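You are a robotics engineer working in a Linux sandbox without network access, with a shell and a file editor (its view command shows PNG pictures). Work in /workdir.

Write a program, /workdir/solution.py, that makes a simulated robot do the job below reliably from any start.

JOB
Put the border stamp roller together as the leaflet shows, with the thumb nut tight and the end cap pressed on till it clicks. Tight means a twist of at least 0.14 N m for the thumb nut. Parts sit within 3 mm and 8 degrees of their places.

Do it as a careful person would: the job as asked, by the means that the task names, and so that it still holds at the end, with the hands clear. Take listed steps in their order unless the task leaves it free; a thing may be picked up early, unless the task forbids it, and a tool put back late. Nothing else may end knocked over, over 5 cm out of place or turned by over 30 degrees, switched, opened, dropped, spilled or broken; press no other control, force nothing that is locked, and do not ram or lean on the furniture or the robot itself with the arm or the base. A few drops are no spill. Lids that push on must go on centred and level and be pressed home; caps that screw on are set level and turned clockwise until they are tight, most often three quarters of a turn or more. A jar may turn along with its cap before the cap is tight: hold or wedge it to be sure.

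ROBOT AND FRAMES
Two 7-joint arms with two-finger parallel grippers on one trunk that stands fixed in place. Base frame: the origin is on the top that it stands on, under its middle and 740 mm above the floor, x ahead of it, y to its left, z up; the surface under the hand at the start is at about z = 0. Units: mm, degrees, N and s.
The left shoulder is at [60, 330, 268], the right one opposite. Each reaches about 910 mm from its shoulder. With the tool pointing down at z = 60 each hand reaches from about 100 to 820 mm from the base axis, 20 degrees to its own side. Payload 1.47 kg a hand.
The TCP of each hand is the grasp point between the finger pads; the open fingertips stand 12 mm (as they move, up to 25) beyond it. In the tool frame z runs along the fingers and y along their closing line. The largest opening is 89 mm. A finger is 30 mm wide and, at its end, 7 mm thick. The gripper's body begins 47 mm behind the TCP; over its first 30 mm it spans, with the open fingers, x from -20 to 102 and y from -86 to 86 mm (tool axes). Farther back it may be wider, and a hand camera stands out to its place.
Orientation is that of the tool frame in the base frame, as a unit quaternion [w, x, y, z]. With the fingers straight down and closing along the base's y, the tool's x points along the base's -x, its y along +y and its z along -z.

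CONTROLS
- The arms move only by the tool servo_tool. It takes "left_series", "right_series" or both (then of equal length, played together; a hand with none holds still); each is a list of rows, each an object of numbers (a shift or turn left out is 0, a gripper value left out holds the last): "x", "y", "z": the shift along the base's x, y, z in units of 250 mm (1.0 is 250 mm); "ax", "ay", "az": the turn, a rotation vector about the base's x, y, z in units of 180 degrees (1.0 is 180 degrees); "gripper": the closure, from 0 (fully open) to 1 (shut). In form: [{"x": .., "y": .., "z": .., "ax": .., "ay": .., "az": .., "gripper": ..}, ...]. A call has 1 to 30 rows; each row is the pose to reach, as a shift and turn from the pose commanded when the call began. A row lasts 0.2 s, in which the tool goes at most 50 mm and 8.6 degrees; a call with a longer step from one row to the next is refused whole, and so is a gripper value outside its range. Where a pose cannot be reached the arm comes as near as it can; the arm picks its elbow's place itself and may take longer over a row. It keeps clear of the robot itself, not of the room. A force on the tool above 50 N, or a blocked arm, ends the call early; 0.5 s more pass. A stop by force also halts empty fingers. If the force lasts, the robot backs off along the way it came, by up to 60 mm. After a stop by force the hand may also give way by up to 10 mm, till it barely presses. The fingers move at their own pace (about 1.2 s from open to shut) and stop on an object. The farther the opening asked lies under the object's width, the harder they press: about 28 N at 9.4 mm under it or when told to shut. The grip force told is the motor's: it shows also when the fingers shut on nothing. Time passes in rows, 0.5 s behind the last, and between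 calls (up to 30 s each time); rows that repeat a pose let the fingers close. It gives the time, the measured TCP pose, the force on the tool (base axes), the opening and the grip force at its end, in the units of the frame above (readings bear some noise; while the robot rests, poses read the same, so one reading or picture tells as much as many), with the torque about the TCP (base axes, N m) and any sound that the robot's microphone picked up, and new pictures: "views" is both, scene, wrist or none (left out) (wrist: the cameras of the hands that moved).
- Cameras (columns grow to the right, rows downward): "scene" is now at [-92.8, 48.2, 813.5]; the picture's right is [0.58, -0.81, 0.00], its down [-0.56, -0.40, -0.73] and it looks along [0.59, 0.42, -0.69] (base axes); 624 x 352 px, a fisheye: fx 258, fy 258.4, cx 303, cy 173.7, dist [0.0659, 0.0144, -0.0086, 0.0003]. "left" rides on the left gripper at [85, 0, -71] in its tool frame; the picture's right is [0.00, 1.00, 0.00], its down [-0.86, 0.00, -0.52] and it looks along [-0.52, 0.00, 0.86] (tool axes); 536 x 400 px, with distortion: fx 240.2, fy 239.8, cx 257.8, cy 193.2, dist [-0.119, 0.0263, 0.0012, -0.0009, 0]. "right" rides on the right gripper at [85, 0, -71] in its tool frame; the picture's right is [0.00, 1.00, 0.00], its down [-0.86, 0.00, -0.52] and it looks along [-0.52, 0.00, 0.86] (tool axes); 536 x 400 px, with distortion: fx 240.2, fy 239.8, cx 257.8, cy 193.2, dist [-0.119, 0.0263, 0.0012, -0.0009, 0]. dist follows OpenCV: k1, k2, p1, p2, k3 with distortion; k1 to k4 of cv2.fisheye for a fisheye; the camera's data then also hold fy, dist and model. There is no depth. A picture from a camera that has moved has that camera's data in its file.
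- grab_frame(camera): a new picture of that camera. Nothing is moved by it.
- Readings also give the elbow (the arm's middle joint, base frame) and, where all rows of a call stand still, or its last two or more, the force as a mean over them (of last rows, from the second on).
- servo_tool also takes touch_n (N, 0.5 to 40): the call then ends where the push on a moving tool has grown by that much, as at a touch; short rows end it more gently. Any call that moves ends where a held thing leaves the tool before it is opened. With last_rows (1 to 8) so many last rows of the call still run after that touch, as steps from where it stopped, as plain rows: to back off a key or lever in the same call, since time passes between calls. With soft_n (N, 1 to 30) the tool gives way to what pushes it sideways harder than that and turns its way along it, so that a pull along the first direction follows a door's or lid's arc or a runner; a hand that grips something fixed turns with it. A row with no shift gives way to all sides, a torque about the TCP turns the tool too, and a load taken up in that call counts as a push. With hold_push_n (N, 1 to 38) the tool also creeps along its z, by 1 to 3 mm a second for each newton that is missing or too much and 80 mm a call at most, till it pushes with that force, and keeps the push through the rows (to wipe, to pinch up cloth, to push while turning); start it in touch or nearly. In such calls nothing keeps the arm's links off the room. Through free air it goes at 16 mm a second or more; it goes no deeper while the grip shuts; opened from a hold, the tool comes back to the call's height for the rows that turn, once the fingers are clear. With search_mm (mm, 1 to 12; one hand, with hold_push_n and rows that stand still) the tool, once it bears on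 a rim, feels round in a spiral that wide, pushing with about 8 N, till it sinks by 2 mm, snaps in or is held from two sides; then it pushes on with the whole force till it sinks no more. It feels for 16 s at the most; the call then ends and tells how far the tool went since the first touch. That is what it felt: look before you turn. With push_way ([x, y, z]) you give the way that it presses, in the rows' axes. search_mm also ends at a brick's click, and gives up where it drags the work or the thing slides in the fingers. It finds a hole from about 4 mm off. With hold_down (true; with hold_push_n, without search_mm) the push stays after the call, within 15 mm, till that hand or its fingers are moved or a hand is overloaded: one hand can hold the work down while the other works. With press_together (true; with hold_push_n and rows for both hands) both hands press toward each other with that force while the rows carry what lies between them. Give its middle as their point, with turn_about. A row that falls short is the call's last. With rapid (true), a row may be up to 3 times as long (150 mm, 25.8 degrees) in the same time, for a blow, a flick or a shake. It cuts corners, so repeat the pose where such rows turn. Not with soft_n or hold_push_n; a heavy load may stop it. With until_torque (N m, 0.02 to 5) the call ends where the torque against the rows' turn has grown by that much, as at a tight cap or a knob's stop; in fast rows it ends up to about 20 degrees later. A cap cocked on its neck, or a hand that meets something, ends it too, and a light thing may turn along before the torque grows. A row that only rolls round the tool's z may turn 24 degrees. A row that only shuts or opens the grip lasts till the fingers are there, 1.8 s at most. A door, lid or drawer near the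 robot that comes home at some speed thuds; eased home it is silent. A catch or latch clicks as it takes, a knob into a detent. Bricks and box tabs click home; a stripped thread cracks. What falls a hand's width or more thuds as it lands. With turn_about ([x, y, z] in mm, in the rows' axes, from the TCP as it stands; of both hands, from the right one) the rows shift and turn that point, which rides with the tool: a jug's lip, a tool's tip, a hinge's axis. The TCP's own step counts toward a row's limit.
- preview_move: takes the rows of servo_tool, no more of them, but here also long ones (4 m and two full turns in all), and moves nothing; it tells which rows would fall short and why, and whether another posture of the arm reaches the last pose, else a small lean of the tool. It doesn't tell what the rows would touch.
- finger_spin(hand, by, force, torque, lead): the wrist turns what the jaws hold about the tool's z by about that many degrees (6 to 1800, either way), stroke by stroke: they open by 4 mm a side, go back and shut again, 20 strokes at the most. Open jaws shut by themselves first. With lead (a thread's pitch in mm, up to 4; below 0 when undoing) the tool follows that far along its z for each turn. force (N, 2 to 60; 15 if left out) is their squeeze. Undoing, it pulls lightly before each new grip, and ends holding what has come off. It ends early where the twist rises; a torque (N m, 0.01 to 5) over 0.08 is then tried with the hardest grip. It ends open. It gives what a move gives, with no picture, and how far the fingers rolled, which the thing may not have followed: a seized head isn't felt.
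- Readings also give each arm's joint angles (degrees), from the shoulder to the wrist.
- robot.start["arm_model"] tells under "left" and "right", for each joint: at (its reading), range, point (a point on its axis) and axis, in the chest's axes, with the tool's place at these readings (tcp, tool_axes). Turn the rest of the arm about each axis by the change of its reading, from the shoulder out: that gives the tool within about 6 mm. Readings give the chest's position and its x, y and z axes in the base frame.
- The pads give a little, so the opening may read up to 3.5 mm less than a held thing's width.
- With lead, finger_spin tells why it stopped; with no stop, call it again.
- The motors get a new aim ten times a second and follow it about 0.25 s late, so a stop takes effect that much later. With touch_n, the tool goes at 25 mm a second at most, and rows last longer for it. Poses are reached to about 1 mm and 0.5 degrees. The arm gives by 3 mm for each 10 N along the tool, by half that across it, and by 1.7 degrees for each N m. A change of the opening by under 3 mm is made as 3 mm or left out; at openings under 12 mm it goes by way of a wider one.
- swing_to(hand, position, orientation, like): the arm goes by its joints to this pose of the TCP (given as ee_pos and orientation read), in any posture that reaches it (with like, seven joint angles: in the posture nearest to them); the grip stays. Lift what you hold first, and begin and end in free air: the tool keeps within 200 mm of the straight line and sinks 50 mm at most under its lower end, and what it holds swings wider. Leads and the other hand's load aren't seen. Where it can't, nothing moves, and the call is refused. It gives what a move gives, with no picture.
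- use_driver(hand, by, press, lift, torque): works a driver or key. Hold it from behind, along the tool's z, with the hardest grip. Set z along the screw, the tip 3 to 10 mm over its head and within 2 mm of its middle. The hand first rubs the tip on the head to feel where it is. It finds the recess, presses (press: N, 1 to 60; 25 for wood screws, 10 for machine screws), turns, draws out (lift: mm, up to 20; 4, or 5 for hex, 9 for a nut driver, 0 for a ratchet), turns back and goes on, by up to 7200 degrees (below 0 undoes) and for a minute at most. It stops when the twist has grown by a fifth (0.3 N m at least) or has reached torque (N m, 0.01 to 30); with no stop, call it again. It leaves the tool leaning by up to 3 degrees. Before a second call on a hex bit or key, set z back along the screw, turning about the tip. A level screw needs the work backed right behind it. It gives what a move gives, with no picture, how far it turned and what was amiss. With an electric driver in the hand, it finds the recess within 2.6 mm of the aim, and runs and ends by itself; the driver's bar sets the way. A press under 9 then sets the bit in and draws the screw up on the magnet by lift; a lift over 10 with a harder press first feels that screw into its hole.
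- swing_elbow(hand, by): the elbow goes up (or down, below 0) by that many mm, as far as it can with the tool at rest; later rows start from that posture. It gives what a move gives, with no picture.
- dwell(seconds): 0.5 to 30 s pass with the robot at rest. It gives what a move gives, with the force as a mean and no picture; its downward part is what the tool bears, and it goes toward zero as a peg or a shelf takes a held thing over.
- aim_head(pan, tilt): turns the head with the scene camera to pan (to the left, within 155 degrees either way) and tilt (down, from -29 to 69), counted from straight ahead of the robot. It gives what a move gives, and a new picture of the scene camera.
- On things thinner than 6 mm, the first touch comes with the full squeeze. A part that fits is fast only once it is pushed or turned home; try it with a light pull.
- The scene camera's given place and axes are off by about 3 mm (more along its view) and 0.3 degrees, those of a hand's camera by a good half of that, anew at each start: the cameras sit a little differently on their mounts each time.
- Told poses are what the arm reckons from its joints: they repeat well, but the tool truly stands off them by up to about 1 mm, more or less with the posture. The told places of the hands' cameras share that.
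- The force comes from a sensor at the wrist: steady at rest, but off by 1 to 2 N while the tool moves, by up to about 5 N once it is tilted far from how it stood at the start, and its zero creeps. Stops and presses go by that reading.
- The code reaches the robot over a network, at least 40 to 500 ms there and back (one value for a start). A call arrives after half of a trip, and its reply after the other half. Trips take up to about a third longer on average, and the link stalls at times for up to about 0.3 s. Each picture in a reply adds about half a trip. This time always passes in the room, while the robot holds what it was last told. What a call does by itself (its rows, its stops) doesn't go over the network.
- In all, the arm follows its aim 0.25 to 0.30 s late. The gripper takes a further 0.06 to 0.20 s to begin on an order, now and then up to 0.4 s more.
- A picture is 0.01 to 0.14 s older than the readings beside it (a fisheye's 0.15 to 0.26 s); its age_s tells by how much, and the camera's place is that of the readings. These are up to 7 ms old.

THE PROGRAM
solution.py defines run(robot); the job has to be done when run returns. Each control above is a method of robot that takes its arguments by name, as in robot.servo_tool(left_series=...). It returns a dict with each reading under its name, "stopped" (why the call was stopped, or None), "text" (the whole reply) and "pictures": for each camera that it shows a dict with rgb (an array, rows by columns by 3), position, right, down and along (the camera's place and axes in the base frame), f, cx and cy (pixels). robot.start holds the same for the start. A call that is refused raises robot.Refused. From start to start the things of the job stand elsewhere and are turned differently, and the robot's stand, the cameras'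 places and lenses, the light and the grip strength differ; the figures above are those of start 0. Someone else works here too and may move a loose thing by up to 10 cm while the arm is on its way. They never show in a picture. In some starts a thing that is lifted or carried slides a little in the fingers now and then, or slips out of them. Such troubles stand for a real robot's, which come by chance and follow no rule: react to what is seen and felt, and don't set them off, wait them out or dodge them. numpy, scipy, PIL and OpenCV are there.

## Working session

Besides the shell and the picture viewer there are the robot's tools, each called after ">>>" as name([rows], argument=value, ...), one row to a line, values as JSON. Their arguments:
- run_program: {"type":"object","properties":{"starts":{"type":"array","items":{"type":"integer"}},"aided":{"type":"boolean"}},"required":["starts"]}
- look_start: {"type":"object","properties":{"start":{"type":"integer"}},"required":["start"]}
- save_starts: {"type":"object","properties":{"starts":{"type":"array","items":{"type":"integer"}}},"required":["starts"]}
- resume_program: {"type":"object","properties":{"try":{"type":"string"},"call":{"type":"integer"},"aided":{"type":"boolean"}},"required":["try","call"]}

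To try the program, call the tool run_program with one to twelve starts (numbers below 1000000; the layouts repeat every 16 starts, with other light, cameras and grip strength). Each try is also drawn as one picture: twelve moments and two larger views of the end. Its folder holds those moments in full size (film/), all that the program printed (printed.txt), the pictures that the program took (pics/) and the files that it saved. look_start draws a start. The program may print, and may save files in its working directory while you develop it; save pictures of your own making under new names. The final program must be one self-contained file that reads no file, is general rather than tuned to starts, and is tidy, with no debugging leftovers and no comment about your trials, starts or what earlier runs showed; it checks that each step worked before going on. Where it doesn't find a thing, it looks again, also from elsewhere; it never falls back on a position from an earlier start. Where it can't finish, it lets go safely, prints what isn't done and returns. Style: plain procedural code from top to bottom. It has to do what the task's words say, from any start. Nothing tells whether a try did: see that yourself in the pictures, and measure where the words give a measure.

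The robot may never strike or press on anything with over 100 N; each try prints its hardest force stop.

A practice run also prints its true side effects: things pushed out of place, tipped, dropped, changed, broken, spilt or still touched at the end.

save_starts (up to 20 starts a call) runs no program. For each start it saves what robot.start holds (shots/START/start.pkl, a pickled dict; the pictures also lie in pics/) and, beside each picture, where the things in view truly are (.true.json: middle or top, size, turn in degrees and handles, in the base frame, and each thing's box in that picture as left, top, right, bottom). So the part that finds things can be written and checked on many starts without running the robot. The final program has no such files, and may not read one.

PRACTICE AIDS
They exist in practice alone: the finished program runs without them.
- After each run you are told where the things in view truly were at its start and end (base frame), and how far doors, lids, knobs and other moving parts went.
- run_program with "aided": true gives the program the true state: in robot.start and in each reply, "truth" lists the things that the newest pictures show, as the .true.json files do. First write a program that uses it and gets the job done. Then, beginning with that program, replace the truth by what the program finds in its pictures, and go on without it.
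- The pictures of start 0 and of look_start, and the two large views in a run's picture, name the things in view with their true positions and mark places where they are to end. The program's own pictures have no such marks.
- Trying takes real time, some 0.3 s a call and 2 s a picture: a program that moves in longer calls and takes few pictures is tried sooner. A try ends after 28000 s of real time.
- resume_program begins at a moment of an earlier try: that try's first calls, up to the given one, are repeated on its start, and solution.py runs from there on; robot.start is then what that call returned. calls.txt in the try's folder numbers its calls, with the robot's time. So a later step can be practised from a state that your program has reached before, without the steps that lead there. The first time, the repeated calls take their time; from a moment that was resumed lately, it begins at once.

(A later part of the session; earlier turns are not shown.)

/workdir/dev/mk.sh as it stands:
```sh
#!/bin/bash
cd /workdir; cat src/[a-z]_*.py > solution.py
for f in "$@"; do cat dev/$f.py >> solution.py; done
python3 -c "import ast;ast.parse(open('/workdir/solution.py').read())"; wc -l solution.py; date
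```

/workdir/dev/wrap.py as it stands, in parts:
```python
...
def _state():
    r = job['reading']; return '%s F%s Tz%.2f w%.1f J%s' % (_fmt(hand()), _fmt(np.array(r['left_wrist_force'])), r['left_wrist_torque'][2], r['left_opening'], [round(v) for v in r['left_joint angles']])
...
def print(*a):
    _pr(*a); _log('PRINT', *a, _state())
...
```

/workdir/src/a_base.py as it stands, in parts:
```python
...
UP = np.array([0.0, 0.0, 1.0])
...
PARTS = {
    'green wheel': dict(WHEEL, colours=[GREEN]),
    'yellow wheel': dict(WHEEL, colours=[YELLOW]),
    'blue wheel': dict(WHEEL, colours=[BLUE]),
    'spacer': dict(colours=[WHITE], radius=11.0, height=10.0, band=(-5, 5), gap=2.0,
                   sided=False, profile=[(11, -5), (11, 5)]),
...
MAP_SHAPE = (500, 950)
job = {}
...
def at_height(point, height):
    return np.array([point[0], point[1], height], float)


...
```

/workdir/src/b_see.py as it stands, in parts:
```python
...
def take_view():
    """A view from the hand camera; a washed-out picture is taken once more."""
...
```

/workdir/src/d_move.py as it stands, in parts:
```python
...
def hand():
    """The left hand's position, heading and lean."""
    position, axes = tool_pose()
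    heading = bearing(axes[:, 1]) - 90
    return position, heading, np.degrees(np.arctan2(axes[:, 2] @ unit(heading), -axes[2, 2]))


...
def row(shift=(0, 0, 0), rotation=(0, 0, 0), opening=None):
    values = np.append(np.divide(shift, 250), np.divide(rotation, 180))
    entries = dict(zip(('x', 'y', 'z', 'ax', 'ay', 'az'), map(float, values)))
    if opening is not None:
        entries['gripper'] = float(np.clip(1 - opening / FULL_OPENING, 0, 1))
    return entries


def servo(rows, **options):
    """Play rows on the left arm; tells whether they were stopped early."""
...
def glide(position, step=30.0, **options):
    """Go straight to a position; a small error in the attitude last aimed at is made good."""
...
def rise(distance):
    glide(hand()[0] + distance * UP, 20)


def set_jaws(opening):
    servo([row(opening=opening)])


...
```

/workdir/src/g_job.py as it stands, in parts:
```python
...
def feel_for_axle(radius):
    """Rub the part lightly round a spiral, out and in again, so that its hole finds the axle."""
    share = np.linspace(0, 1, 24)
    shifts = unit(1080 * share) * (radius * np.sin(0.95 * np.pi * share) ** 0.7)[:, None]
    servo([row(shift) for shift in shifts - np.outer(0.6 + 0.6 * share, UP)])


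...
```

>>> run_program(starts=[2000,2001,2002,2003,2004,2005,2006,2007,2008,2009,2010,2011])

```text
start 2000: the program ran to its end; ended at 478 s after 410 calls; force stops 0; side effects: none; picture: runs/026_start2000/film.png
truly, at the start (base frame, mm): roller frame middle [140.0, 554.0, 40.0], turned -21.0 degrees; green stamp wheel middle [367.0, 555.0, 7.0], turned -175.0 degrees; spacer middle [452.0, 398.0, 5.0], turned -15.0 degrees; yellow stamp wheel middle [357.0, 668.0, 7.0], turned -176.0 degrees; spacer middle [337.0, 439.0, 5.0], turned -145.0 degrees; blue stamp wheel middle [164.0, 436.0, 7.0], turned 28.0 degrees; ink roller middle [238.0, 201.0, 31.0], turned -162.0 degrees; thumb nut middle [415.0, 633.0, 9.0], turned 2.0 degrees; end cap middle [373.0, 185.0, 9.0], turned -21.0 degrees; project board middle [337.0, 0.0, 6.0], turned -90.0 degrees; leaflet middle [631.0, -120.0, 133.0], turned -90.0 degrees; peg board middle [347.0, 300.0, 18.0], turned -90.0 degrees
truly, at the end (base frame, mm): roller frame middle [145.0, 566.0, 40.0], turned -30.0 degrees; green stamp wheel middle [223.0, 522.0, 13.0], turned 63.0 degrees; yellow stamp wheel middle [223.0, 522.0, 37.0], turned 151.0 degrees; blue stamp wheel middle [223.0, 522.0, 61.0], turned -81.0 degrees; ink roller middle [187.0, 542.0, 37.0], turned -22.0 degrees; thumb nut middle [223.0, 522.0, 77.0], turned 20.0 degrees; end cap middle [187.0, 542.0, 78.0], turned 58.0 degrees; peg board middle [347.0, 300.0, 18.0], turned -90.0 degrees; leaflet middle [602.0, 581.0, 133.0], turned -89.0 degrees
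The thumb nut bore a twist of 0.20 N m.
The roller is put together.

start 2001: the program ran to its end; ended at 448 s after 382 calls; force stops 0; side effects: none; picture: runs/026_start2001/film.png
truly, at the start (base frame, mm): roller frame middle [259.0, 107.0, 40.0], turned -64.0 degrees; green stamp wheel middle [391.0, 151.0, 7.0], turned -151.0 degrees; spacer middle [484.0, -181.0, 15.0], turned 54.0 degrees; yellow stamp wheel middle [348.0, -45.0, 7.0], turned 4.0 degrees; spacer middle [362.0, -160.0, 15.0], turned 19.0 degrees; blue stamp wheel middle [471.0, 123.0, 7.0], turned -99.0 degrees; ink roller middle [230.0, -113.0, 31.0], turned 74.0 degrees; thumb nut middle [395.0, 70.0, 9.0], turned 153.0 degrees; leaflet middle [631.0, 30.0, 133.0], turned -90.0 degrees; peg board middle [416.0, -156.0, 18.0], turned -85.0 degrees; project board middle [337.0, -450.0, 6.0], turned -90.0 degrees; leaflet middle [631.0, -570.0, 133.0], turned -90.0 degrees
truly, at the end (base frame, mm): roller frame middle [262.0, 108.0, 40.0], turned -63.0 degrees; green stamp wheel middle [302.0, 28.0, 13.0], turned -110.0 degrees; yellow stamp wheel middle [303.0, 28.0, 37.0], turned -13.0 degrees; blue stamp wheel middle [303.0, 28.0, 61.0], turned 173.0 degrees; ink roller middle [284.0, 65.0, 37.0], turned 111.0 degrees; thumb nut middle [303.0, 28.0, 77.0], turned 151.0 degrees; end cap middle [284.0, 65.0, 78.0], turned -176.0 degrees; peg board middle [416.0, -156.0, 18.0], turned -85.0 degrees; project board middle [337.0, -450.0, 6.0], turned -90.0 degrees; leaflet middle [631.0, 30.0, 133.0], turned -90.0 degrees
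Setback: the blue wheel is no longer where it was.
The thumb nut bore a twist of 0.19 N m.
The roller is put together.

start 2002: the program ran to its end; ended at 434 s after 384 calls; force stops 0; side effects: none; picture: runs/026_start2002/film.png
truly, at the start (base frame, mm): roller frame middle [302.0, 214.0, 40.0], turned -86.0 degrees; green stamp wheel middle [208.0, 121.0, 7.0], turned -100.0 degrees; spacer middle [485.0, -154.0, 5.0], turned -28.0 degrees; yellow stamp wheel middle [456.0, 220.0, 7.0], turned 168.0 degrees; spacer middle [392.0, 198.0, 5.0], turned 127.0 degrees; blue stamp wheel middle [422.0, 112.0, 7.0], turned -147.0 degrees; ink roller middle [396.0, 29.0, 31.0], turned -7.0 degrees; thumb nut middle [392.0, 253.0, 9.0], turned 20.0 degrees; end cap middle [205.0, -85.0, 9.0], turned -139.0 degrees; peg board middle [347.0, -50.0, 18.0], turned -90.0 degrees; leaflet middle [623.0, 66.0, 133.0], turned -92.0 degrees; project board middle [337.0, -350.0, 6.0], turned -90.0 degrees
truly, at the end (base frame, mm): roller frame middle [305.0, 214.0, 40.0], turned -90.0 degrees; green stamp wheel middle [305.0, 125.0, 13.0], turned -69.0 degrees; yellow stamp wheel middle [305.0, 125.0, 37.0], turned 127.0 degrees; blue stamp wheel middle [305.0, 125.0, 61.0], turned 132.0 degrees; ink roller middle [305.0, 166.0, 37.0], turned -11.0 degrees; thumb nut middle [305.0, 125.0, 77.0], turned -8.0 degrees; end cap middle [305.0, 166.0, 78.0], turned -108.0 degrees; peg board middle [347.0, -50.0, 18.0], turned -90.0 degrees; leaflet middle [623.0, 66.0, 133.0], turned -92.0 degrees; project board middle [337.0, -350.0, 6.0], turned -90.0 degrees
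Setback: the jaws did not close properly on the spacer.
The thumb nut bore a twist of 0.22 N m.
The roller is put together.

start 2003: the program ran to its end; ended at 148 s after 136 calls; force stops 0; side effects: none; picture: runs/026_start2003/film.png
truly, at the start (base frame, mm): roller frame middle [231.0, 255.0, 40.0], turned -125.0 degrees; green stamp wheel middle [423.0, 227.0, 7.0], turned -131.0 degrees; yellow stamp wheel middle [437.0, 394.0, 7.0], turned -167.0 degrees; spacer middle [249.0, -155.0, 5.0], turned -143.0 degrees; blue stamp wheel middle [462.0, -61.0, 7.0], turned -166.0 degrees; ink roller middle [489.0, 26.0, 31.0], turned 46.0 degrees; thumb nut middle [328.0, 26.0, 19.0], turned 27.0 degrees; end cap middle [330.0, 71.0, 19.0], turned 109.0 degrees; leaflet middle [633.0, 111.0, 133.0], turned -90.0 degrees; peg board middle [256.0, 60.0, 18.0], turned -101.0 degrees
truly, at the end (base frame, mm): roller frame middle [149.0, 283.0, 40.0], turned -121.0 degrees; spacer middle [256.0, 109.0, 15.0], turned 175.0 degrees; yellow stamp wheel middle [437.0, 394.0, 7.0], turned -167.0 degrees; spacer middle [249.0, -155.0, 5.0], turned -143.0 degrees; blue stamp wheel middle [462.0, -61.0, 7.0], turned -166.0 degrees; ink roller middle [489.0, 26.0, 31.0], turned 46.0 degrees; thumb nut middle [328.0, 26.0, 19.0], turned 27.0 degrees; end cap middle [330.0, 71.0, 19.0], turned 109.0 degrees; peg board middle [256.0, 60.0, 18.0], turned -101.0 degrees; project board middle [337.0, -350.0, 6.0], turned -90.0 degrees; leaflet middle [633.0, 111.0, 133.0], turned -90.0 degrees
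Setback: the arm cannot reach its aim.
Setback: the arm cannot reach its aim.
Setback: the arm cannot reach its aim.
Setback: the arm cannot reach its aim.
Setback: the arm cannot reach its aim.
Setback: the arm cannot reach its aim.
Setback: the arm cannot reach its aim.
Setback: the arm cannot reach its aim.
Setback: the arm cannot reach its aim.
Setback: the arm cannot reach its aim.
Setback: the arm cannot reach its aim.
Setback: the arm cannot reach its aim.
Not done: fitting the green wheel, fitting the spacer, fitting the yellow wheel, fitting the spacer, fitting the blue wheel, fitting the thumb nut, tightening the thumb nut, fitting the ink roller, fitting the end cap, pressing the end cap on.

start 2004: the program ran to its end; ended at 574 s after 371 calls; force stops 0; side effects: none; picture: runs/026_start2004/film.png
truly, at the start (base frame, mm): roller frame middle [244.0, 180.0, 40.0], turned -30.0 degrees; green stamp wheel middle [366.0, 54.0, 7.0], turned -74.0 degrees; spacer middle [437.0, 55.0, 5.0], turned 173.0 degrees; yellow stamp wheel middle [474.0, -1.0, 7.0], turned -1.0 degrees; spacer middle [210.0, -72.0, 5.0], turned 14.0 degrees; blue stamp wheel middle [396.0, -256.0, 7.0], turned -176.0 degrees; ink roller middle [412.0, -14.0, 31.0], turned 99.0 degrees; thumb nut middle [277.0, -48.0, 9.0], turned -109.0 degrees; end cap middle [428.0, -110.0, 19.0], turned 12.0 degrees; peg board middle [347.0, -150.0, 18.0], turned -90.0 degrees; leaflet middle [631.0, 30.0, 133.0], turned -90.0 degrees; project board middle [337.0, -450.0, 6.0], turned -90.0 degrees
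truly, at the end (base frame, mm): roller frame middle [248.0, 185.0, 40.0], turned -34.0 degrees; green stamp wheel middle [322.0, 135.0, 13.0], turned -152.0 degrees; yellow stamp wheel middle [322.0, 135.0, 37.0], turned -43.0 degrees; blue stamp wheel middle [321.0, 135.0, 61.0], turned 132.0 degrees; ink roller middle [287.0, 158.0, 37.0], turned 103.0 degrees; thumb nut middle [322.0, 135.0, 77.0], turned -94.0 degrees; end cap middle [287.0, 158.0, 78.0], turned 58.0 degrees; project board middle [337.0, -450.0, 6.0], turned -90.0 degrees; peg board middle [347.0, -150.0, 18.0], turned -90.0 degrees; leaflet middle [631.0, 30.0, 133.0], turned -90.0 degrees
The thumb nut bore a twist of 0.26 N m.
Setback: the end cap is no longer where it was.
The roller is put together.

start 2005: the program ran to its end; ended at 488 s after 430 calls; force stops 0; side effects: none; picture: runs/026_start2005/film.png
truly, at the start (base frame, mm): roller frame middle [253.0, 697.0, 40.0], turned -89.0 degrees; green stamp wheel middle [262.0, 517.0, 7.0], turned 176.0 degrees; spacer middle [204.0, 508.0, 5.0], turned -3.0 degrees; yellow stamp wheel middle [428.0, 678.0, 7.0], turned -72.0 degrees; spacer middle [301.0, 243.0, 5.0], turned 45.0 degrees; blue stamp wheel middle [350.0, 627.0, 7.0], turned 87.0 degrees; ink roller middle [191.0, 462.0, 31.0], turned -121.0 degrees; thumb nut middle [515.0, 292.0, 9.0], turned -174.0 degrees; leaflet middle [631.0, -70.0, 133.0], turned -90.0 degrees; project board middle [337.0, 50.0, 6.0], turned -90.0 degrees; peg board middle [347.0, 350.0, 18.0], turned -90.0 degrees
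truly, at the end (base frame, mm): roller frame middle [296.0, 685.0, 40.0], turned -120.0 degrees; green stamp wheel middle [251.0, 608.0, 13.0], turned -95.0 degrees; yellow stamp wheel middle [251.0, 608.0, 37.0], turned -114.0 degrees; blue stamp wheel middle [251.0, 608.0, 61.0], turned -6.0 degrees; ink roller middle [272.0, 643.0, 37.0], turned 134.0 degrees; end cap middle [272.0, 643.0, 78.0], turned 135.0 degrees; peg board middle [347.0, 350.0, 18.0], turned -90.0 degrees; leaflet middle [632.0, 536.0, 133.0], turned -90.0 degrees
Setback: the yellow wheel slipped out of the fingers.
The thumb nut bore a twist of 0.17 N m.
The roller is put together.

start 2006: the program ran to its end; ended at 868 s after 706 calls; force stops 0; side effects: none; picture: runs/026_start2006/film.png
truly, at the start (base frame, mm): roller frame middle [207.0, -51.0, 40.0], turned 176.0 degrees; green stamp wheel middle [225.0, 152.0, 7.0], turned -43.0 degrees; spacer middle [409.0, 140.0, 5.0], turned -4.0 degrees; yellow stamp wheel middle [444.0, 66.0, 7.0], turned -83.0 degrees; spacer middle [236.0, -177.0, 5.0], turned -152.0 degrees; blue stamp wheel middle [331.0, 94.0, 7.0], turned 105.0 degrees; ink roller middle [318.0, 18.0, 31.0], turned 82.0 degrees; thumb nut middle [414.0, -95.0, 14.0], turned 5.0 degrees; end cap middle [201.0, -226.0, 9.0], turned -38.0 degrees; project board middle [337.0, -450.0, 6.0], turned -90.0 degrees; peg board middle [368.0, -169.0, 18.0], turned -89.0 degrees; leaflet middle [631.0, 30.0, 133.0], turned -90.0 degrees; leaflet middle [631.0, -570.0, 133.0], turned -90.0 degrees
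truly, at the end (base frame, mm): roller frame middle [264.0, -107.0, 40.0], turned 177.0 degrees; green stamp wheel middle [175.0, -102.0, 13.0], turned -106.0 degrees; yellow stamp wheel middle [175.0, -102.0, 37.0], turned -159.0 degrees; blue stamp wheel middle [175.0, -102.0, 61.0], turned -26.0 degrees; ink roller middle [216.0, -104.0, 37.0], turned 148.0 degrees; thumb nut middle [175.0, -102.0, 77.0], turned 44.0 degrees; end cap middle [216.0, -105.0, 78.0], turned -9.0 degrees; peg board middle [368.0, -169.0, 18.0], turned -89.0 degrees; project board middle [337.0, -450.0, 6.0], turned -90.0 degrees; leaflet middle [631.0, 30.0, 133.0], turned -90.0 degrees
Setback: the spacer slipped out of the fingers.
Setback: the spacer is not plain to see where it was expected.
Setback: the spacer is not plain to see where it was expected.
Setback: the spacer is not plain to see where it was expected.
Setback: the spacer is not plain to see where it was expected.
Setback: the spacer is not plain to see where it was expected.
Setback: the spacer is not plain to see where it was expected.
The thumb nut bore a twist of 0.20 N m.
Setback: the ink roller slipped out of the fingers.
Setback: the arm cannot reach its aim.
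Setback: the arm cannot reach its aim.
Setback: the arm cannot reach its aim.
Setback: the arm cannot reach its aim.
The roller is put together.

start 2007: the program ran to its end; ended at 609 s after 452 calls; force stops 0; side effects: none; picture: runs/026_start2007/film.png
truly, at the start (base frame, mm): roller frame middle [196.0, 212.0, 40.0], turned -179.0 degrees; green stamp wheel middle [145.0, -7.0, 7.0], turned 168.0 degrees; spacer middle [439.0, -117.0, 5.0], turned 0.0 degrees; yellow stamp wheel middle [369.0, 160.0, 7.0], turned -53.0 degrees; spacer middle [259.0, 52.0, 5.0], turned 115.0 degrees; blue stamp wheel middle [408.0, 20.0, 7.0], turned 91.0 degrees; ink roller middle [265.0, -205.0, 31.0], turned 13.0 degrees; thumb nut middle [347.0, 269.0, 9.0], turned 169.0 degrees; end cap middle [326.0, 61.0, 9.0], turned 43.0 degrees; leaflet middle [578.0, 99.0, 133.0], turned -90.0 degrees; peg board middle [297.0, -100.0, 18.0], turned -90.0 degrees; project board middle [287.0, -400.0, 6.0], turned -90.0 degrees
truly, at the end (base frame, mm): roller frame middle [264.0, 117.0, 40.0], turned -152.0 degrees; green stamp wheel middle [185.0, 76.0, 13.0], turned 43.0 degrees; yellow stamp wheel middle [185.0, 76.0, 37.0], turned -126.0 degrees; blue stamp wheel middle [185.0, 76.0, 61.0], turned 5.0 degrees; ink roller middle [221.0, 96.0, 37.0], turned 22.0 degrees; thumb nut middle [185.0, 76.0, 77.0], turned 110.0 degrees; end cap middle [222.0, 95.0, 78.0], turned 22.0 degrees; peg board middle [297.0, -100.0, 18.0], turned -90.0 degrees; project board middle [287.0, -400.0, 6.0], turned -90.0 degrees; leaflet middle [578.0, 99.0, 133.0], turned -90.0 degrees; leaflet middle [581.0, -520.0, 133.0], turned -90.0 degrees
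Setback: the blue wheel did not go onto its axle.
The thumb nut bore a twist of 0.19 N m.
The roller is put together.

start 2008: the program ran to its end; ended at 449 s after 397 calls; force stops 0; side effects: none; picture: runs/026_start2008/film.png
truly, at the start (base frame, mm): roller frame middle [228.0, 183.0, 40.0], turned 4.0 degrees; green stamp wheel middle [452.0, 240.0, 7.0], turned -169.0 degrees; spacer middle [210.0, 104.0, 5.0], turned -82.0 degrees; yellow stamp wheel middle [354.0, 85.0, 7.0], turned 97.0 degrees; spacer middle [391.0, -132.0, 5.0], turned -97.0 degrees; blue stamp wheel middle [446.0, 78.0, 7.0], turned 121.0 degrees; ink roller middle [470.0, -33.0, 31.0], turned 178.0 degrees; thumb nut middle [211.0, -46.0, 9.0], turned -111.0 degrees; end cap middle [195.0, 13.0, 9.0], turned 94.0 degrees; leaflet middle [606.0, 99.0, 133.0], turned -93.0 degrees; peg board middle [347.0, -50.0, 18.0], turned -90.0 degrees; project board middle [337.0, -350.0, 6.0], turned -90.0 degrees
truly, at the end (base frame, mm): roller frame middle [226.0, 186.0, 40.0], turned 5.0 degrees; green stamp wheel middle [315.0, 193.0, 13.0], turned 113.0 degrees; yellow stamp wheel middle [315.0, 193.0, 37.0], turned 83.0 degrees; blue stamp wheel middle [315.0, 193.0, 61.0], turned 62.0 degrees; ink roller middle [274.0, 190.0, 37.0], turned -154.0 degrees; thumb nut middle [315.0, 193.0, 77.0], turned -26.0 degrees; end cap middle [274.0, 190.0, 78.0], turned 164.0 degrees; peg board middle [347.0, -50.0, 18.0], turned -90.0 degrees; leaflet middle [606.0, 99.0, 133.0], turned -93.0 degrees; project board middle [337.0, -350.0, 6.0], turned -90.0 degrees
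Setback: the spacer is no longer where it was.
The thumb nut bore a twist of 0.21 N m.
The roller is put together.

start 2009: the program ran to its end; ended at 476 s after 375 calls; force stops 0; side effects: none; picture: runs/026_start2009/film.png
truly, at the start (base frame, mm): roller frame middle [282.0, 213.0, 40.0], turned -154.0 degrees; green stamp wheel middle [180.0, -110.0, 7.0], turned 42.0 degrees; spacer middle [398.0, -65.0, 15.0], turned 135.0 degrees; yellow stamp wheel middle [400.0, 63.0, 7.0], turned 15.0 degrees; spacer middle [484.0, -159.0, 5.0], turned -142.0 degrees; blue stamp wheel middle [295.0, -7.0, 7.0], turned 3.0 degrees; ink roller middle [187.0, -226.0, 31.0], turned -20.0 degrees; thumb nut middle [374.0, -247.0, 9.0], turned -148.0 degrees; end cap middle [489.0, -99.0, 9.0], turned -52.0 degrees; leaflet middle [624.0, 19.0, 133.0], turned -88.0 degrees; peg board middle [344.0, -115.0, 18.0], turned -86.0 degrees; project board middle [337.0, -450.0, 6.0], turned -90.0 degrees
truly, at the end (base frame, mm): roller frame middle [312.0, 193.0, 40.0], turned -126.0 degrees; green stamp wheel middle [260.0, 121.0, 13.0], turned 65.0 degrees; yellow stamp wheel middle [261.0, 121.0, 37.0], turned -11.0 degrees; blue stamp wheel middle [260.0, 121.0, 61.0], turned -53.0 degrees; ink roller middle [285.0, 154.0, 37.0], turned 44.0 degrees; thumb nut middle [261.0, 121.0, 77.0], turned -129.0 degrees; end cap middle [285.0, 154.0, 78.0], turned -72.0 degrees; peg board middle [344.0, -115.0, 18.0], turned -86.0 degrees; project board middle [337.0, -450.0, 6.0], turned -90.0 degrees; leaflet middle [624.0, 19.0, 133.0], turned -88.0 degrees
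The thumb nut bore a twist of 0.22 N m.
The roller is put together.

start 2010: the program ran to its end; ended at 430 s after 364 calls; force stops 0; side effects: none; picture: runs/026_start2010/film.png
truly, at the start (base frame, mm): roller frame middle [319.0, 169.0, 40.0], turned -94.0 degrees; green stamp wheel middle [440.0, 224.0, 7.0], turned -146.0 degrees; spacer middle [208.0, -85.0, 5.0], turned 82.0 degrees; yellow stamp wheel middle [285.0, 383.0, 7.0], turned 64.0 degrees; spacer middle [437.0, -77.0, 15.0], turned 75.0 degrees; blue stamp wheel middle [224.0, 53.0, 7.0], turned 7.0 degrees; ink roller middle [404.0, -136.0, 31.0], turned 31.0 degrees; thumb nut middle [396.0, 128.0, 9.0], turned 159.0 degrees; end cap middle [481.0, 25.0, 9.0], turned -86.0 degrees; leaflet middle [631.0, 130.0, 133.0], turned -90.0 degrees; project board middle [337.0, -350.0, 6.0], turned -90.0 degrees; peg board middle [359.0, -37.0, 18.0], turned -90.0 degrees; leaflet middle [631.0, -470.0, 133.0], turned -90.0 degrees
truly, at the end (base frame, mm): roller frame middle [322.0, 169.0, 40.0], turned -98.0 degrees; green stamp wheel middle [310.0, 81.0, 13.0], turned -164.0 degrees; yellow stamp wheel middle [310.0, 81.0, 37.0], turned 3.0 degrees; blue stamp wheel middle [310.0, 81.0, 61.0], turned -65.0 degrees; ink roller middle [310.0, 121.0, 37.0], turned 38.0 degrees; thumb nut middle [310.0, 81.0, 77.0], turned 153.0 degrees; end cap middle [316.0, 122.0, 78.0], turned -96.0 degrees; peg board middle [359.0, -37.0, 18.0], turned -90.0 degrees; leaflet middle [631.0, 130.0, 133.0], turned -90.0 degrees; project board middle [337.0, -350.0, 6.0], turned -90.0 degrees
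The thumb nut bore a twist of 0.20 N m.
The roller is put together.

start 2011: the program ran to its end; ended at 620 s after 373 calls; force stops 0; side effects: none; picture: runs/026_start2011/film.png
truly, at the start (base frame, mm): roller frame middle [247.0, 119.0, 40.0], turned -90.0 degrees; green stamp wheel middle [375.0, 142.0, 7.0], turned 8.0 degrees; spacer middle [433.0, -189.0, 5.0], turned -35.0 degrees; yellow stamp wheel middle [158.0, 2.0, 7.0], turned 70.0 degrees; spacer middle [424.0, -30.0, 5.0], turned 135.0 degrees; blue stamp wheel middle [386.0, 53.0, 7.0], turned 149.0 degrees; ink roller middle [373.0, 208.0, 31.0], turned 140.0 degrees; thumb nut middle [371.0, -25.0, 9.0], turned -180.0 degrees; end cap middle [303.0, 118.0, 9.0], turned -11.0 degrees; leaflet middle [581.0, 80.0, 133.0], turned -90.0 degrees; peg board middle [297.0, -100.0, 18.0], turned -90.0 degrees; project board middle [287.0, -400.0, 6.0], turned -90.0 degrees
truly, at the end (base frame, mm): roller frame middle [254.0, 114.0, 40.0], turned -94.0 degrees; green stamp wheel middle [248.0, 25.0, 13.0], turned -178.0 degrees; yellow stamp wheel middle [249.0, 25.0, 37.0], turned 62.0 degrees; blue stamp wheel middle [248.0, 24.0, 61.0], turned 45.0 degrees; ink roller middle [251.0, 66.0, 37.0], turned 101.0 degrees; thumb nut middle [248.0, 25.0, 77.0], turned 180.0 degrees; end cap middle [251.0, 66.0, 78.0], turned -91.0 degrees; peg board middle [297.0, -100.0, 18.0], turned -90.0 degrees; leaflet middle [581.0, 80.0, 133.0], turned -90.0 degrees; project board middle [287.0, -400.0, 6.0], turned -90.0 degrees; leaflet middle [581.0, -520.0, 133.0], turned -90.0 degrees
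The thumb nut bore a twist of 0.21 N m.
The roller is put together.
```

```bash
cd /workdir && ls runs/026_start2010 runs/026_start2010/film; ls runs/026_start2010/pics | grep png | tail -12; tail -62 runs/026_start2010/calls.txt | cut -c1-170
```

```text
runs/026_start2010:
calls.txt
film
film.png
pics
printed.txt
solution.py

runs/026_start2010/film:
00_0s.png
01_26s.png
02_47s.png
03_73s.png
04_97s.png
05_121s.png
06_143s.png
07_177s.png
08_220s.png
09_281s.png
10_354s.png
11_430s.png
326_left.png
334_left.png
341_left.png
348_left.png
351_left.png
354_left.png
359_left.png
367_left.png
374_left.png
386_left.png
389_left.png
396_left.png
303 363.5 s servo_tool
304 364.8 s servo_tool
305 365.9 s servo_tool
306 366.1 s preview_move
307 367.9 s servo_tool
308 368.7 s servo_tool
309 368.9 s grab_frame
310 369.1 s preview_move
311 370.8 s servo_tool
312 370.9 s grab_frame
313 371.2 s preview_move
314 372.2 s servo_tool
315 372.4 s grab_frame
316 372.9 s preview_move
317 374.6 s servo_tool
318 375.6 s servo_tool
319 375.7 s grab_frame
320 376.7 s servo_tool
321 377.5 s servo_tool
322 378.4 s servo_tool
323 380.2 s servo_tool
324 381.7 s servo_tool
325 381.8 s preview_move
326 384.8 s servo_tool
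327 384.9 s grab_frame
328 385.1 s preview_move
329 386.0 s servo_tool
330 386.9 s servo_tool
331 387.7 s servo_tool
332 388.6 s servo_tool
333 389.5 s servo_tool
334 389.6 s grab_frame
335 391.3 s servo_tool
336 396.7 s servo_tool
337 397.7 s servo_tool
338 403.1 s servo_tool
339 404.5 s servo_tool
340 405.8 s servo_tool
341 406.6 s servo_tool
342 406.8 s preview_move
343 408.4 s servo_tool
344 409.3 s servo_tool
345 409.4 s grab_frame
346 409.6 s preview_move
347 410.5 s servo_tool
348 410.6 s grab_frame
349 410.9 s preview_move
350 412.9 s servo_tool
351 413.8 s servo_tool
352 414.6 s servo_tool
353 415.5 s servo_tool
354 416.3 s servo_tool
355 416.4 s grab_frame
356 418.6 s servo_tool
357 420.2 s servo_tool
358 421.6 s servo_tool
359 423.1 s servo_tool
360 424.5 s servo_tool
361 426.0 s servo_tool
362 427.2 s servo_tool
363 428.4 s servo_tool
364 430.1 s servo_tool
```

View /workdir/runs/026_start2010/film.png

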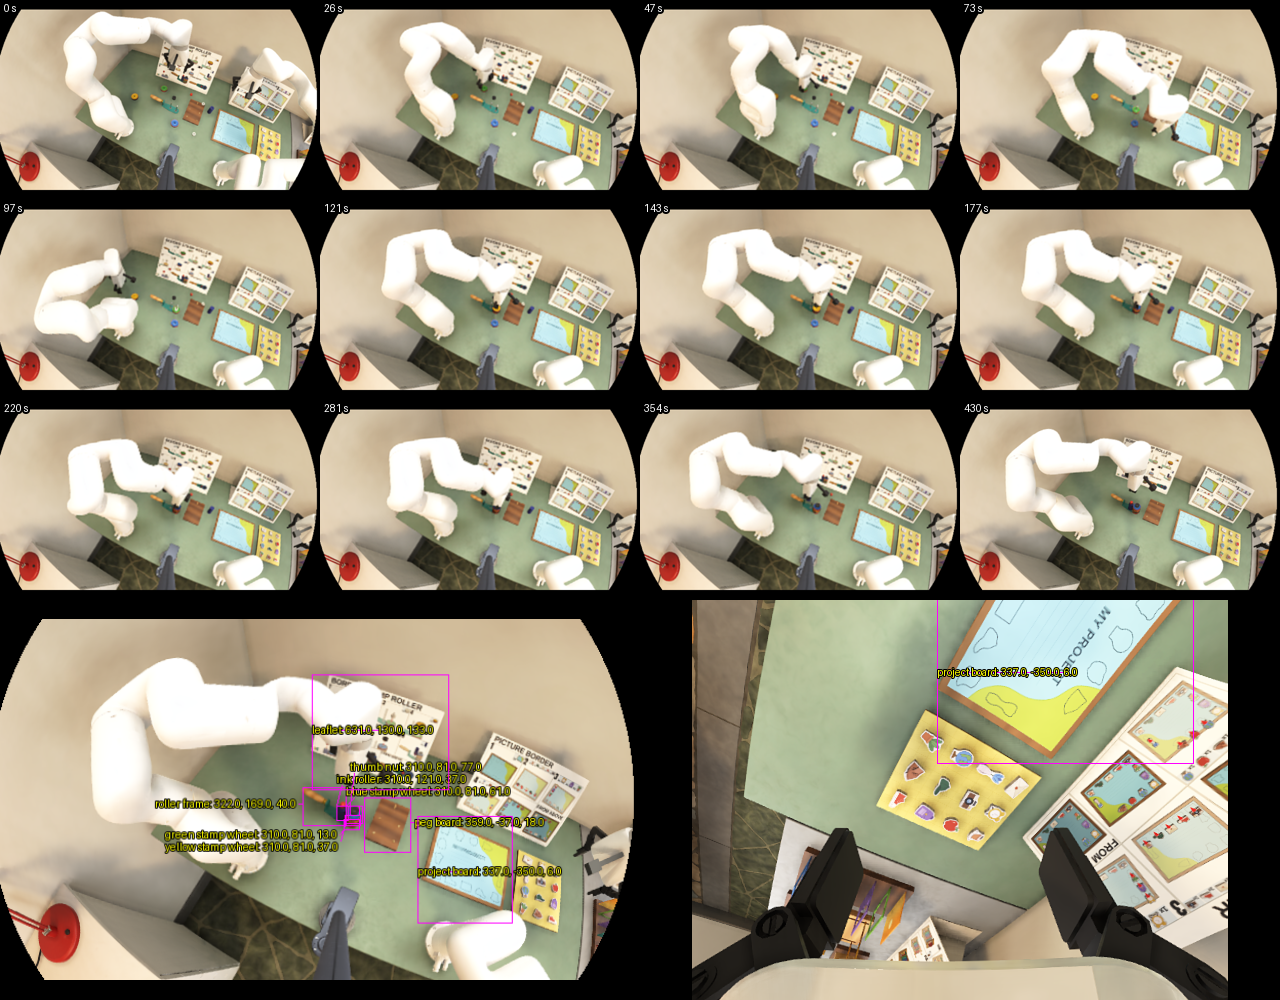

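```bash
cd /workdir && cat > dev/pics.py <<'E'
import sys,glob,cv2,numpy as np
d=glob.glob('/workdir/runs/%s'%sys.argv[1])[0]
fs=sorted(glob.glob(d+'/pics/*_left.png'),key=lambda f:int(f.split('/')[-1].split('_')[0]))
calls=[l.split()[0] for l in open(d+'/calls.txt') if 'grab_frame' in l]
if len(fs)==len(calls)+1: fs=fs[1:]
print(len(fs),len(calls))
idx=eval('np.r_[%s]'%sys.argv[2]); ims=[]
for i in idx:
    im=cv2.imread(fs[i]); cv2.putText(im,'%d call %s'%(i%len(fs),calls[i] if len(fs)==len(calls) or i<0 else '?'),(5,385),0,0.6,(0,0,255),2); ims.append(im)
c=4 if len(ims)>6 else min(3,len(ims))
if c==4: ims=[cv2.resize(i,(402,300),interpolation=cv2.INTER_AREA) for i in ims]
while len(ims)%c: ims.append(0*ims[0])
cv2.imwrite('/tmp/m.png',np.vstack([np.hstack(ims[i:i+c]) for i in range(0,len(ims),c)]))
E
python3 dev/pics.py 026_start2010 -11:0
```

```text
65 65
```

View /tmp/m.png

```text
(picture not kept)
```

```bash
cd /workdir && cat > dev/exp1.py <<'E'

def _init(robot):
    names = ['frame', *PARTS]
    job.update({'robot': robot, 'reading': robot.start, 'sounds': [], 'upset': False,
                'mount': np.zeros(6), 'table tones': [], 'surveys': 0,
                'ground': np.full(MAP_SHAPE, 255, np.uint8),
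                'sightings': {name: [] for name in names}, 'misses': {name: [] for name in names},
                'searches': dict.fromkeys(names, 0), 'tried grips': [],
                'frame': None, 'held': None, 'released': None, 'mounted': [],
                'nut turned': 0.0, 'drags': []})
def _T(tag):
    take_view()
    _pr(tag, _state()[:90], ' | '.join('%s %s y%.0f t%.0f' % (t['name'][:5], t['centre'], t['yaw'], t.get('tilt', 0)) for t in _D['last'] if t['name'][:3] in ('rol', 'ink', 'end')))
def _alt(robot):
    _init(robot)
    job['reading'] = robot.dwell(seconds=0.5)
    job['attitude'] = hand()[1:]
    job['attitude'] = (job['attitude'][0], 0.0)
    z0 = hand()[0][2] - 89
    _T('start')
    for radius in (1.8, 1.8, None):
        r = glide(at_height(hand()[0], z0 + 69.5), 4, touch_n=3)
        _T('glide %s under %.1f' % (r, hand()[0][2] - z0))
        if hand()[0][2] - z0 < 73: break
        if radius:
            feel_for_axle(radius); _T('felt under %.1f' % (hand()[0][2] - z0))
    set_jaws(28); _T('open'); rise(30); _T('up')
E
dev/mk.sh wrap exp1
```

```text
1632 solution.py
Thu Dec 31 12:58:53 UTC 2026
```

>>> resume_program(try="026_start2010", call=334, aided=true)

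```text
start 2010: the program ran to its end; ended at 403 s after 14 calls; force stops 0; side effects: none; picture: runs/027_start2010/film.png
truly, at the start (base frame, mm): roller frame middle [319.0, 169.0, 40.0], turned -94.0 degrees; green stamp wheel middle [440.0, 224.0, 7.0], turned -146.0 degrees; spacer middle [208.0, -85.0, 5.0], turned 82.0 degrees; yellow stamp wheel middle [285.0, 383.0, 7.0], turned 64.0 degrees; spacer middle [437.0, -77.0, 15.0], turned 75.0 degrees; blue stamp wheel middle [224.0, 53.0, 7.0], turned 7.0 degrees; ink roller middle [404.0, -136.0, 31.0], turned 31.0 degrees; thumb nut middle [396.0, 128.0, 9.0], turned 159.0 degrees; end cap middle [481.0, 25.0, 9.0], turned -86.0 degrees; leaflet middle [631.0, 130.0, 133.0], turned -90.0 degrees; project board middle [337.0, -350.0, 6.0], turned -90.0 degrees; peg board middle [359.0, -37.0, 18.0], turned -90.0 degrees; leaflet middle [631.0, -470.0, 133.0], turned -90.0 degrees
truly, at the end (base frame, mm): roller frame middle [321.0, 170.0, 40.0], turned -97.0 degrees; green stamp wheel middle [310.0, 81.0, 13.0], turned -164.0 degrees; yellow stamp wheel middle [311.0, 81.0, 37.0], turned 4.0 degrees; blue stamp wheel middle [311.0, 81.0, 61.0], turned -65.0 degrees; ink roller middle [310.0, 121.0, 37.0], turned 40.0 degrees; thumb nut middle [311.0, 81.0, 77.0], turned 155.0 degrees; end cap middle [316.0, 122.0, 79.0], turned -95.0 degrees; peg board middle [359.0, -37.0, 18.0], turned -90.0 degrees; leaflet middle [631.0, 130.0, 133.0], turned -90.0 degrees; project board middle [337.0, -350.0, 6.0], turned -90.0 degrees
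start ([315.2 122.2 115.6] 83.68 0.33) F[0.0 0.1 -0.1] Tz0.00 w18.0 J[22, -18, 18, 154, 7, 43, - rolle [322.0, 168.0, 40.0] y-97 t0 | ink r [316.0, 121.0, 37.0] y39 t0 | end c [315.0, 122.0, 97.0] y-96 t0
glide True under 79.2 ([315.6 122.2 105.8] 83.68 -0.02) F[0.5 -0.3 0.1] Tz0.00 w18.0 J[22, -16, 17, 155, 8, 41,  rolle [321.0, 169.0, 40.0] y-97 t0 | ink r [315.0, 122.0, 37.0] y39 t0 | end c [316.0, 122.0, 88.0] y-96 t0
felt under 78.8 ([315.6 122.6 105.4] 83.68 -0.02) F[0.4 -0.3 0.0] Tz-0.01 w18.0 J[22, -16, 17, 155, 8, 41, rolle [321.0, 170.0, 40.0] y-97 t0 | ink r [315.0, 122.0, 37.0] y39 t0 | end c [316.0, 122.0, 87.0] y-96 t0
glide True under 71.1 ([315.5 122.4 97.7] 83.68 -0.22) F[-0.2 -0.2 0.8] Tz0.01 w18.0 J[22, -15, 18, 156, 7, 38,  rolle [321.0, 170.0, 40.0] y-97 t0 | ink r [310.0, 121.0, 37.0] y40 t0 | end c [316.0, 122.0, 79.0] y-96 t1
open ([315.5 122.4 97.6] 83.68 -0.22) F[0.0 -0.1 -0.2] Tz0.00 w28.0 J[22, -15, 18, 156, 7, 38,  rolle [321.0, 170.0, 40.0] y-97 t0 | ink r [310.0, 121.0, 37.0] y40 t0 | end c [316.0, 122.0, 79.0] y-95 t0
up ([315.4 122.5 127.5] 83.68 -0.09) F[0.5 -0.3 -0.1] Tz0.00 w28.0 J[23, -19, 17, 154, 8, 45, rolle [321.0, 170.0, 40.0] y-97 t0 | ink r [310.0, 121.0, 37.0] y40 t0 | end c [316.0, 122.0, 79.0] y-95 t0
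```

```bash
cd /workdir && python3 - <<'E'
s=open('dev/exp1.py').read()
i=s.index("    _T('start')")
open('dev/exp2.py','w').write(s[:i]+'''    _T('start')
    job['reading'] = robot.dwell(seconds=16); _T('dwelt')
    r = glide(at_height(hand()[0], z0 + 69.5), 4, touch_n=3); _T('glide %s under %.1f' % (r, hand()[0][2] - z0))
    feel_for_axle(1.8); _T('felt under %.1f' % (hand()[0][2] - z0))
    for k in range(9):
        servo([row(-1.0 * UP)] * 2); _T('step under %.1f' % (hand()[0][2] - z0))
    set_jaws(28); _T('open'); rise(30); _T('up')
''')
E
dev/mk.sh wrap exp2
```

```text
1631 solution.py
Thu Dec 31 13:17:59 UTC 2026
```

>>> resume_program(try="026_start2010", call=334, aided=true)

```text
start 2010: the program ran to its end; ended at 429 s after 31 calls; force stops 0; side effects: none; picture: runs/028_start2010/film.png
truly, at the start (base frame, mm): roller frame middle [319.0, 169.0, 40.0], turned -94.0 degrees; green stamp wheel middle [440.0, 224.0, 7.0], turned -146.0 degrees; spacer middle [208.0, -85.0, 5.0], turned 82.0 degrees; yellow stamp wheel middle [285.0, 383.0, 7.0], turned 64.0 degrees; spacer middle [437.0, -77.0, 15.0], turned 75.0 degrees; blue stamp wheel middle [224.0, 53.0, 7.0], turned 7.0 degrees; ink roller middle [404.0, -136.0, 31.0], turned 31.0 degrees; thumb nut middle [396.0, 128.0, 9.0], turned 159.0 degrees; end cap middle [481.0, 25.0, 9.0], turned -86.0 degrees; leaflet middle [631.0, 130.0, 133.0], turned -90.0 degrees; project board middle [337.0, -350.0, 6.0], turned -90.0 degrees; peg board middle [359.0, -37.0, 18.0], turned -90.0 degrees; leaflet middle [631.0, -470.0, 133.0], turned -90.0 degrees
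truly, at the end (base frame, mm): roller frame middle [321.0, 169.0, 40.0], turned -97.0 degrees; green stamp wheel middle [310.0, 81.0, 13.0], turned -165.0 degrees; yellow stamp wheel middle [310.0, 81.0, 37.0], turned 5.0 degrees; blue stamp wheel middle [310.0, 81.0, 61.0], turned -65.0 degrees; ink roller middle [315.0, 122.0, 37.0], turned 39.0 degrees; thumb nut middle [310.0, 81.0, 77.0], turned 154.0 degrees; end cap middle [316.0, 122.0, 79.0], turned -96.0 degrees; peg board middle [359.0, -37.0, 18.0], turned -90.0 degrees; leaflet middle [631.0, 130.0, 133.0], turned -90.0 degrees; project board middle [337.0, -350.0, 6.0], turned -90.0 degrees
-0.3 -0.2] Tz0.00 w18.0 J[22, -16, 17, 155, 8, 41, rolle [321.0, 169.0, 40.0] y-97 t0 | ink r [315.0, 122.0, 37.0] y39 t0 | end c [315.0, 122.0, 87.0] y-96 t0
step under 77.4 ([315.6 122.5 104.1] 83.68 -0.09) F[0.3 -0.5 0.2] Tz0.00 w18.0 J[22, -16, 17, 155, 7, 40,  rolle [321.0, 169.0, 40.0] y-97 t0 | ink r [315.0, 122.0, 37.0] y39 t0 | end c [316.0, 122.0, 86.0] y-96 t0
step under 76.6 ([315.6 122.4 103.3] 83.68 -0.09) F[0.3 0.1 -0.3] Tz0.01 w18.0 J[22, -15, 17, 155, 7, 40,  rolle [321.0, 169.0, 40.0] y-97 t0 | ink r [315.0, 122.0, 37.0] y39 t0 | end c [316.0, 122.0, 85.0] y-96 t0
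step under 75.3 ([315.5 122.3 102.0] 83.68 -0.09) F[0.2 -0.1 -0.1] Tz0.01 w18.0 J[22, -15, 18, 155, 7, 40, rolle [321.0, 169.0, 40.0] y-97 t0 | ink r [315.0, 122.0, 37.0] y39 t0 | end c [316.0, 122.0, 84.0] y-96 t0
step under 74.4 ([315.7 122.4 101.1] 83.68 -0.02) F[0.4 0.1 -0.2] Tz0.00 w18.0 J[22, -15, 18, 155, 7, 40,  rolle [321.0, 169.0, 40.0] y-97 t0 | ink r [315.0, 122.0, 37.0] y39 t0 | end c [315.0, 122.0, 83.0] y-96 t0
step under 73.3 ([315.3 122.4 100.0] 83.68 -0.02) F[0.1 0.2 0.2] Tz0.00 w18.0 J[22, -15, 18, 155, 7, 39, - rolle [321.0, 169.0, 40.0] y-97 t0 | ink r [315.0, 122.0, 37.0] y39 t0 | end c [315.0, 122.0, 82.0] y-96 t0
step under 72.2 ([315.5 122.5 98.9] 83.68 -0.02) F[0.1 -0.2 -0.1] Tz-0.01 w18.0 J[22, -15, 18, 155, 7, 39, rolle [321.0, 169.0, 40.0] y-97 t0 | ink r [315.0, 122.0, 37.0] y39 t0 | end c [315.0, 122.0, 80.0] y-96 t0
step under 71.2 ([315.5 122.7 97.9] 83.68 -0.02) F[0.2 -0.4 0.0] Tz-0.01 w18.0 J[22, -14, 18, 155, 7, 39,  rolle [321.0, 169.0, 40.0] y-97 t0 | ink r [315.0, 122.0, 37.0] y39 t0 | end c [315.0, 122.0, 79.0] y-96 t0
step under 70.8 ([315.7 122.5 97.5] 83.68 -0.09) F[0.2 -0.3 1.2] Tz0.00 w18.0 J[22, -14, 18, 155, 7, 39, - rolle [321.0, 169.0, 40.0] y-97 t0 | ink r [315.0, 122.0, 37.0] y39 t0 | end c [316.0, 122.0, 79.0] y-96 t0
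step under 70.7 ([315.7 122.5 97.4] 83.68 -0.01) F[-0.2 0.2 2.7] Tz0.00 w18.0 J[22, -14, 18, 155, 7, 39, - rolle [321.0, 169.0, 40.0] y-97 t0 | ink r [315.0, 122.0, 37.0] y39 t0 | end c [316.0, 122.0, 79.0] y-96 t0
open ([315.9 122.2 96.3] 83.68 -0.02) F[0.0 0.1 0.1] Tz0.00 w28.0 J[22, -14, 18, 156, 7, 38, -6 rolle [321.0, 169.0, 40.0] y-97 t0 | ink r [315.0, 122.0, 37.0] y39 t0 | end c [316.0, 122.0, 79.0] y-96 t0
up ([315.4 122.6 126.1] 83.68 -0.22) F[0.3 -0.4 -0.2] Tz0.00 w28.0 J[23, -20, 17, 154, 8, 44, rolle [321.0, 169.0, 40.0] y-97 t0 | ink r [315.0, 122.0, 37.0] y39 t0 | end c [316.0, 122.0, 79.0] y-96 t0
```

```bash
cd /workdir && python3 - <<'E'
s=open('dev/exp1.py').read()
s=s.replace("_state()[:90]","_state()[:52]").replace("('rol', 'ink', 'end')","('ink', 'end')")
i=s.index("    _T('start')")
open('dev/exp2.py','w').write(s[:i]+'''
    job['reading'] = robot.dwell(seconds=16); _T('dwelt')
    r = glide(at_height(hand()[0], z0 + 69.5), 4, touch_n=3); _T('glide %s under %.1f' % (r, hand()[0][2] - z0))
    feel_for_axle(1.8); _T('felt under %.1f' % (hand()[0][2] - z0))
    for k in range(5):
        r = glide(at_height(hand()[0], z0 + 69.5), 4, touch_n=3); _T('glide %s under %.1f' % (r, hand()[0][2] - z0))
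        rise(7)
''')
E
dev/mk.sh wrap exp2; grep '!' runs/027_start2010/log.txt | cut -c1-300
```

```text
1631 solution.py
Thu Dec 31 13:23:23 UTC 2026
 389.6 #1 ! dwell [] [22, -18, 18, 154, 7, 43, -63]
```

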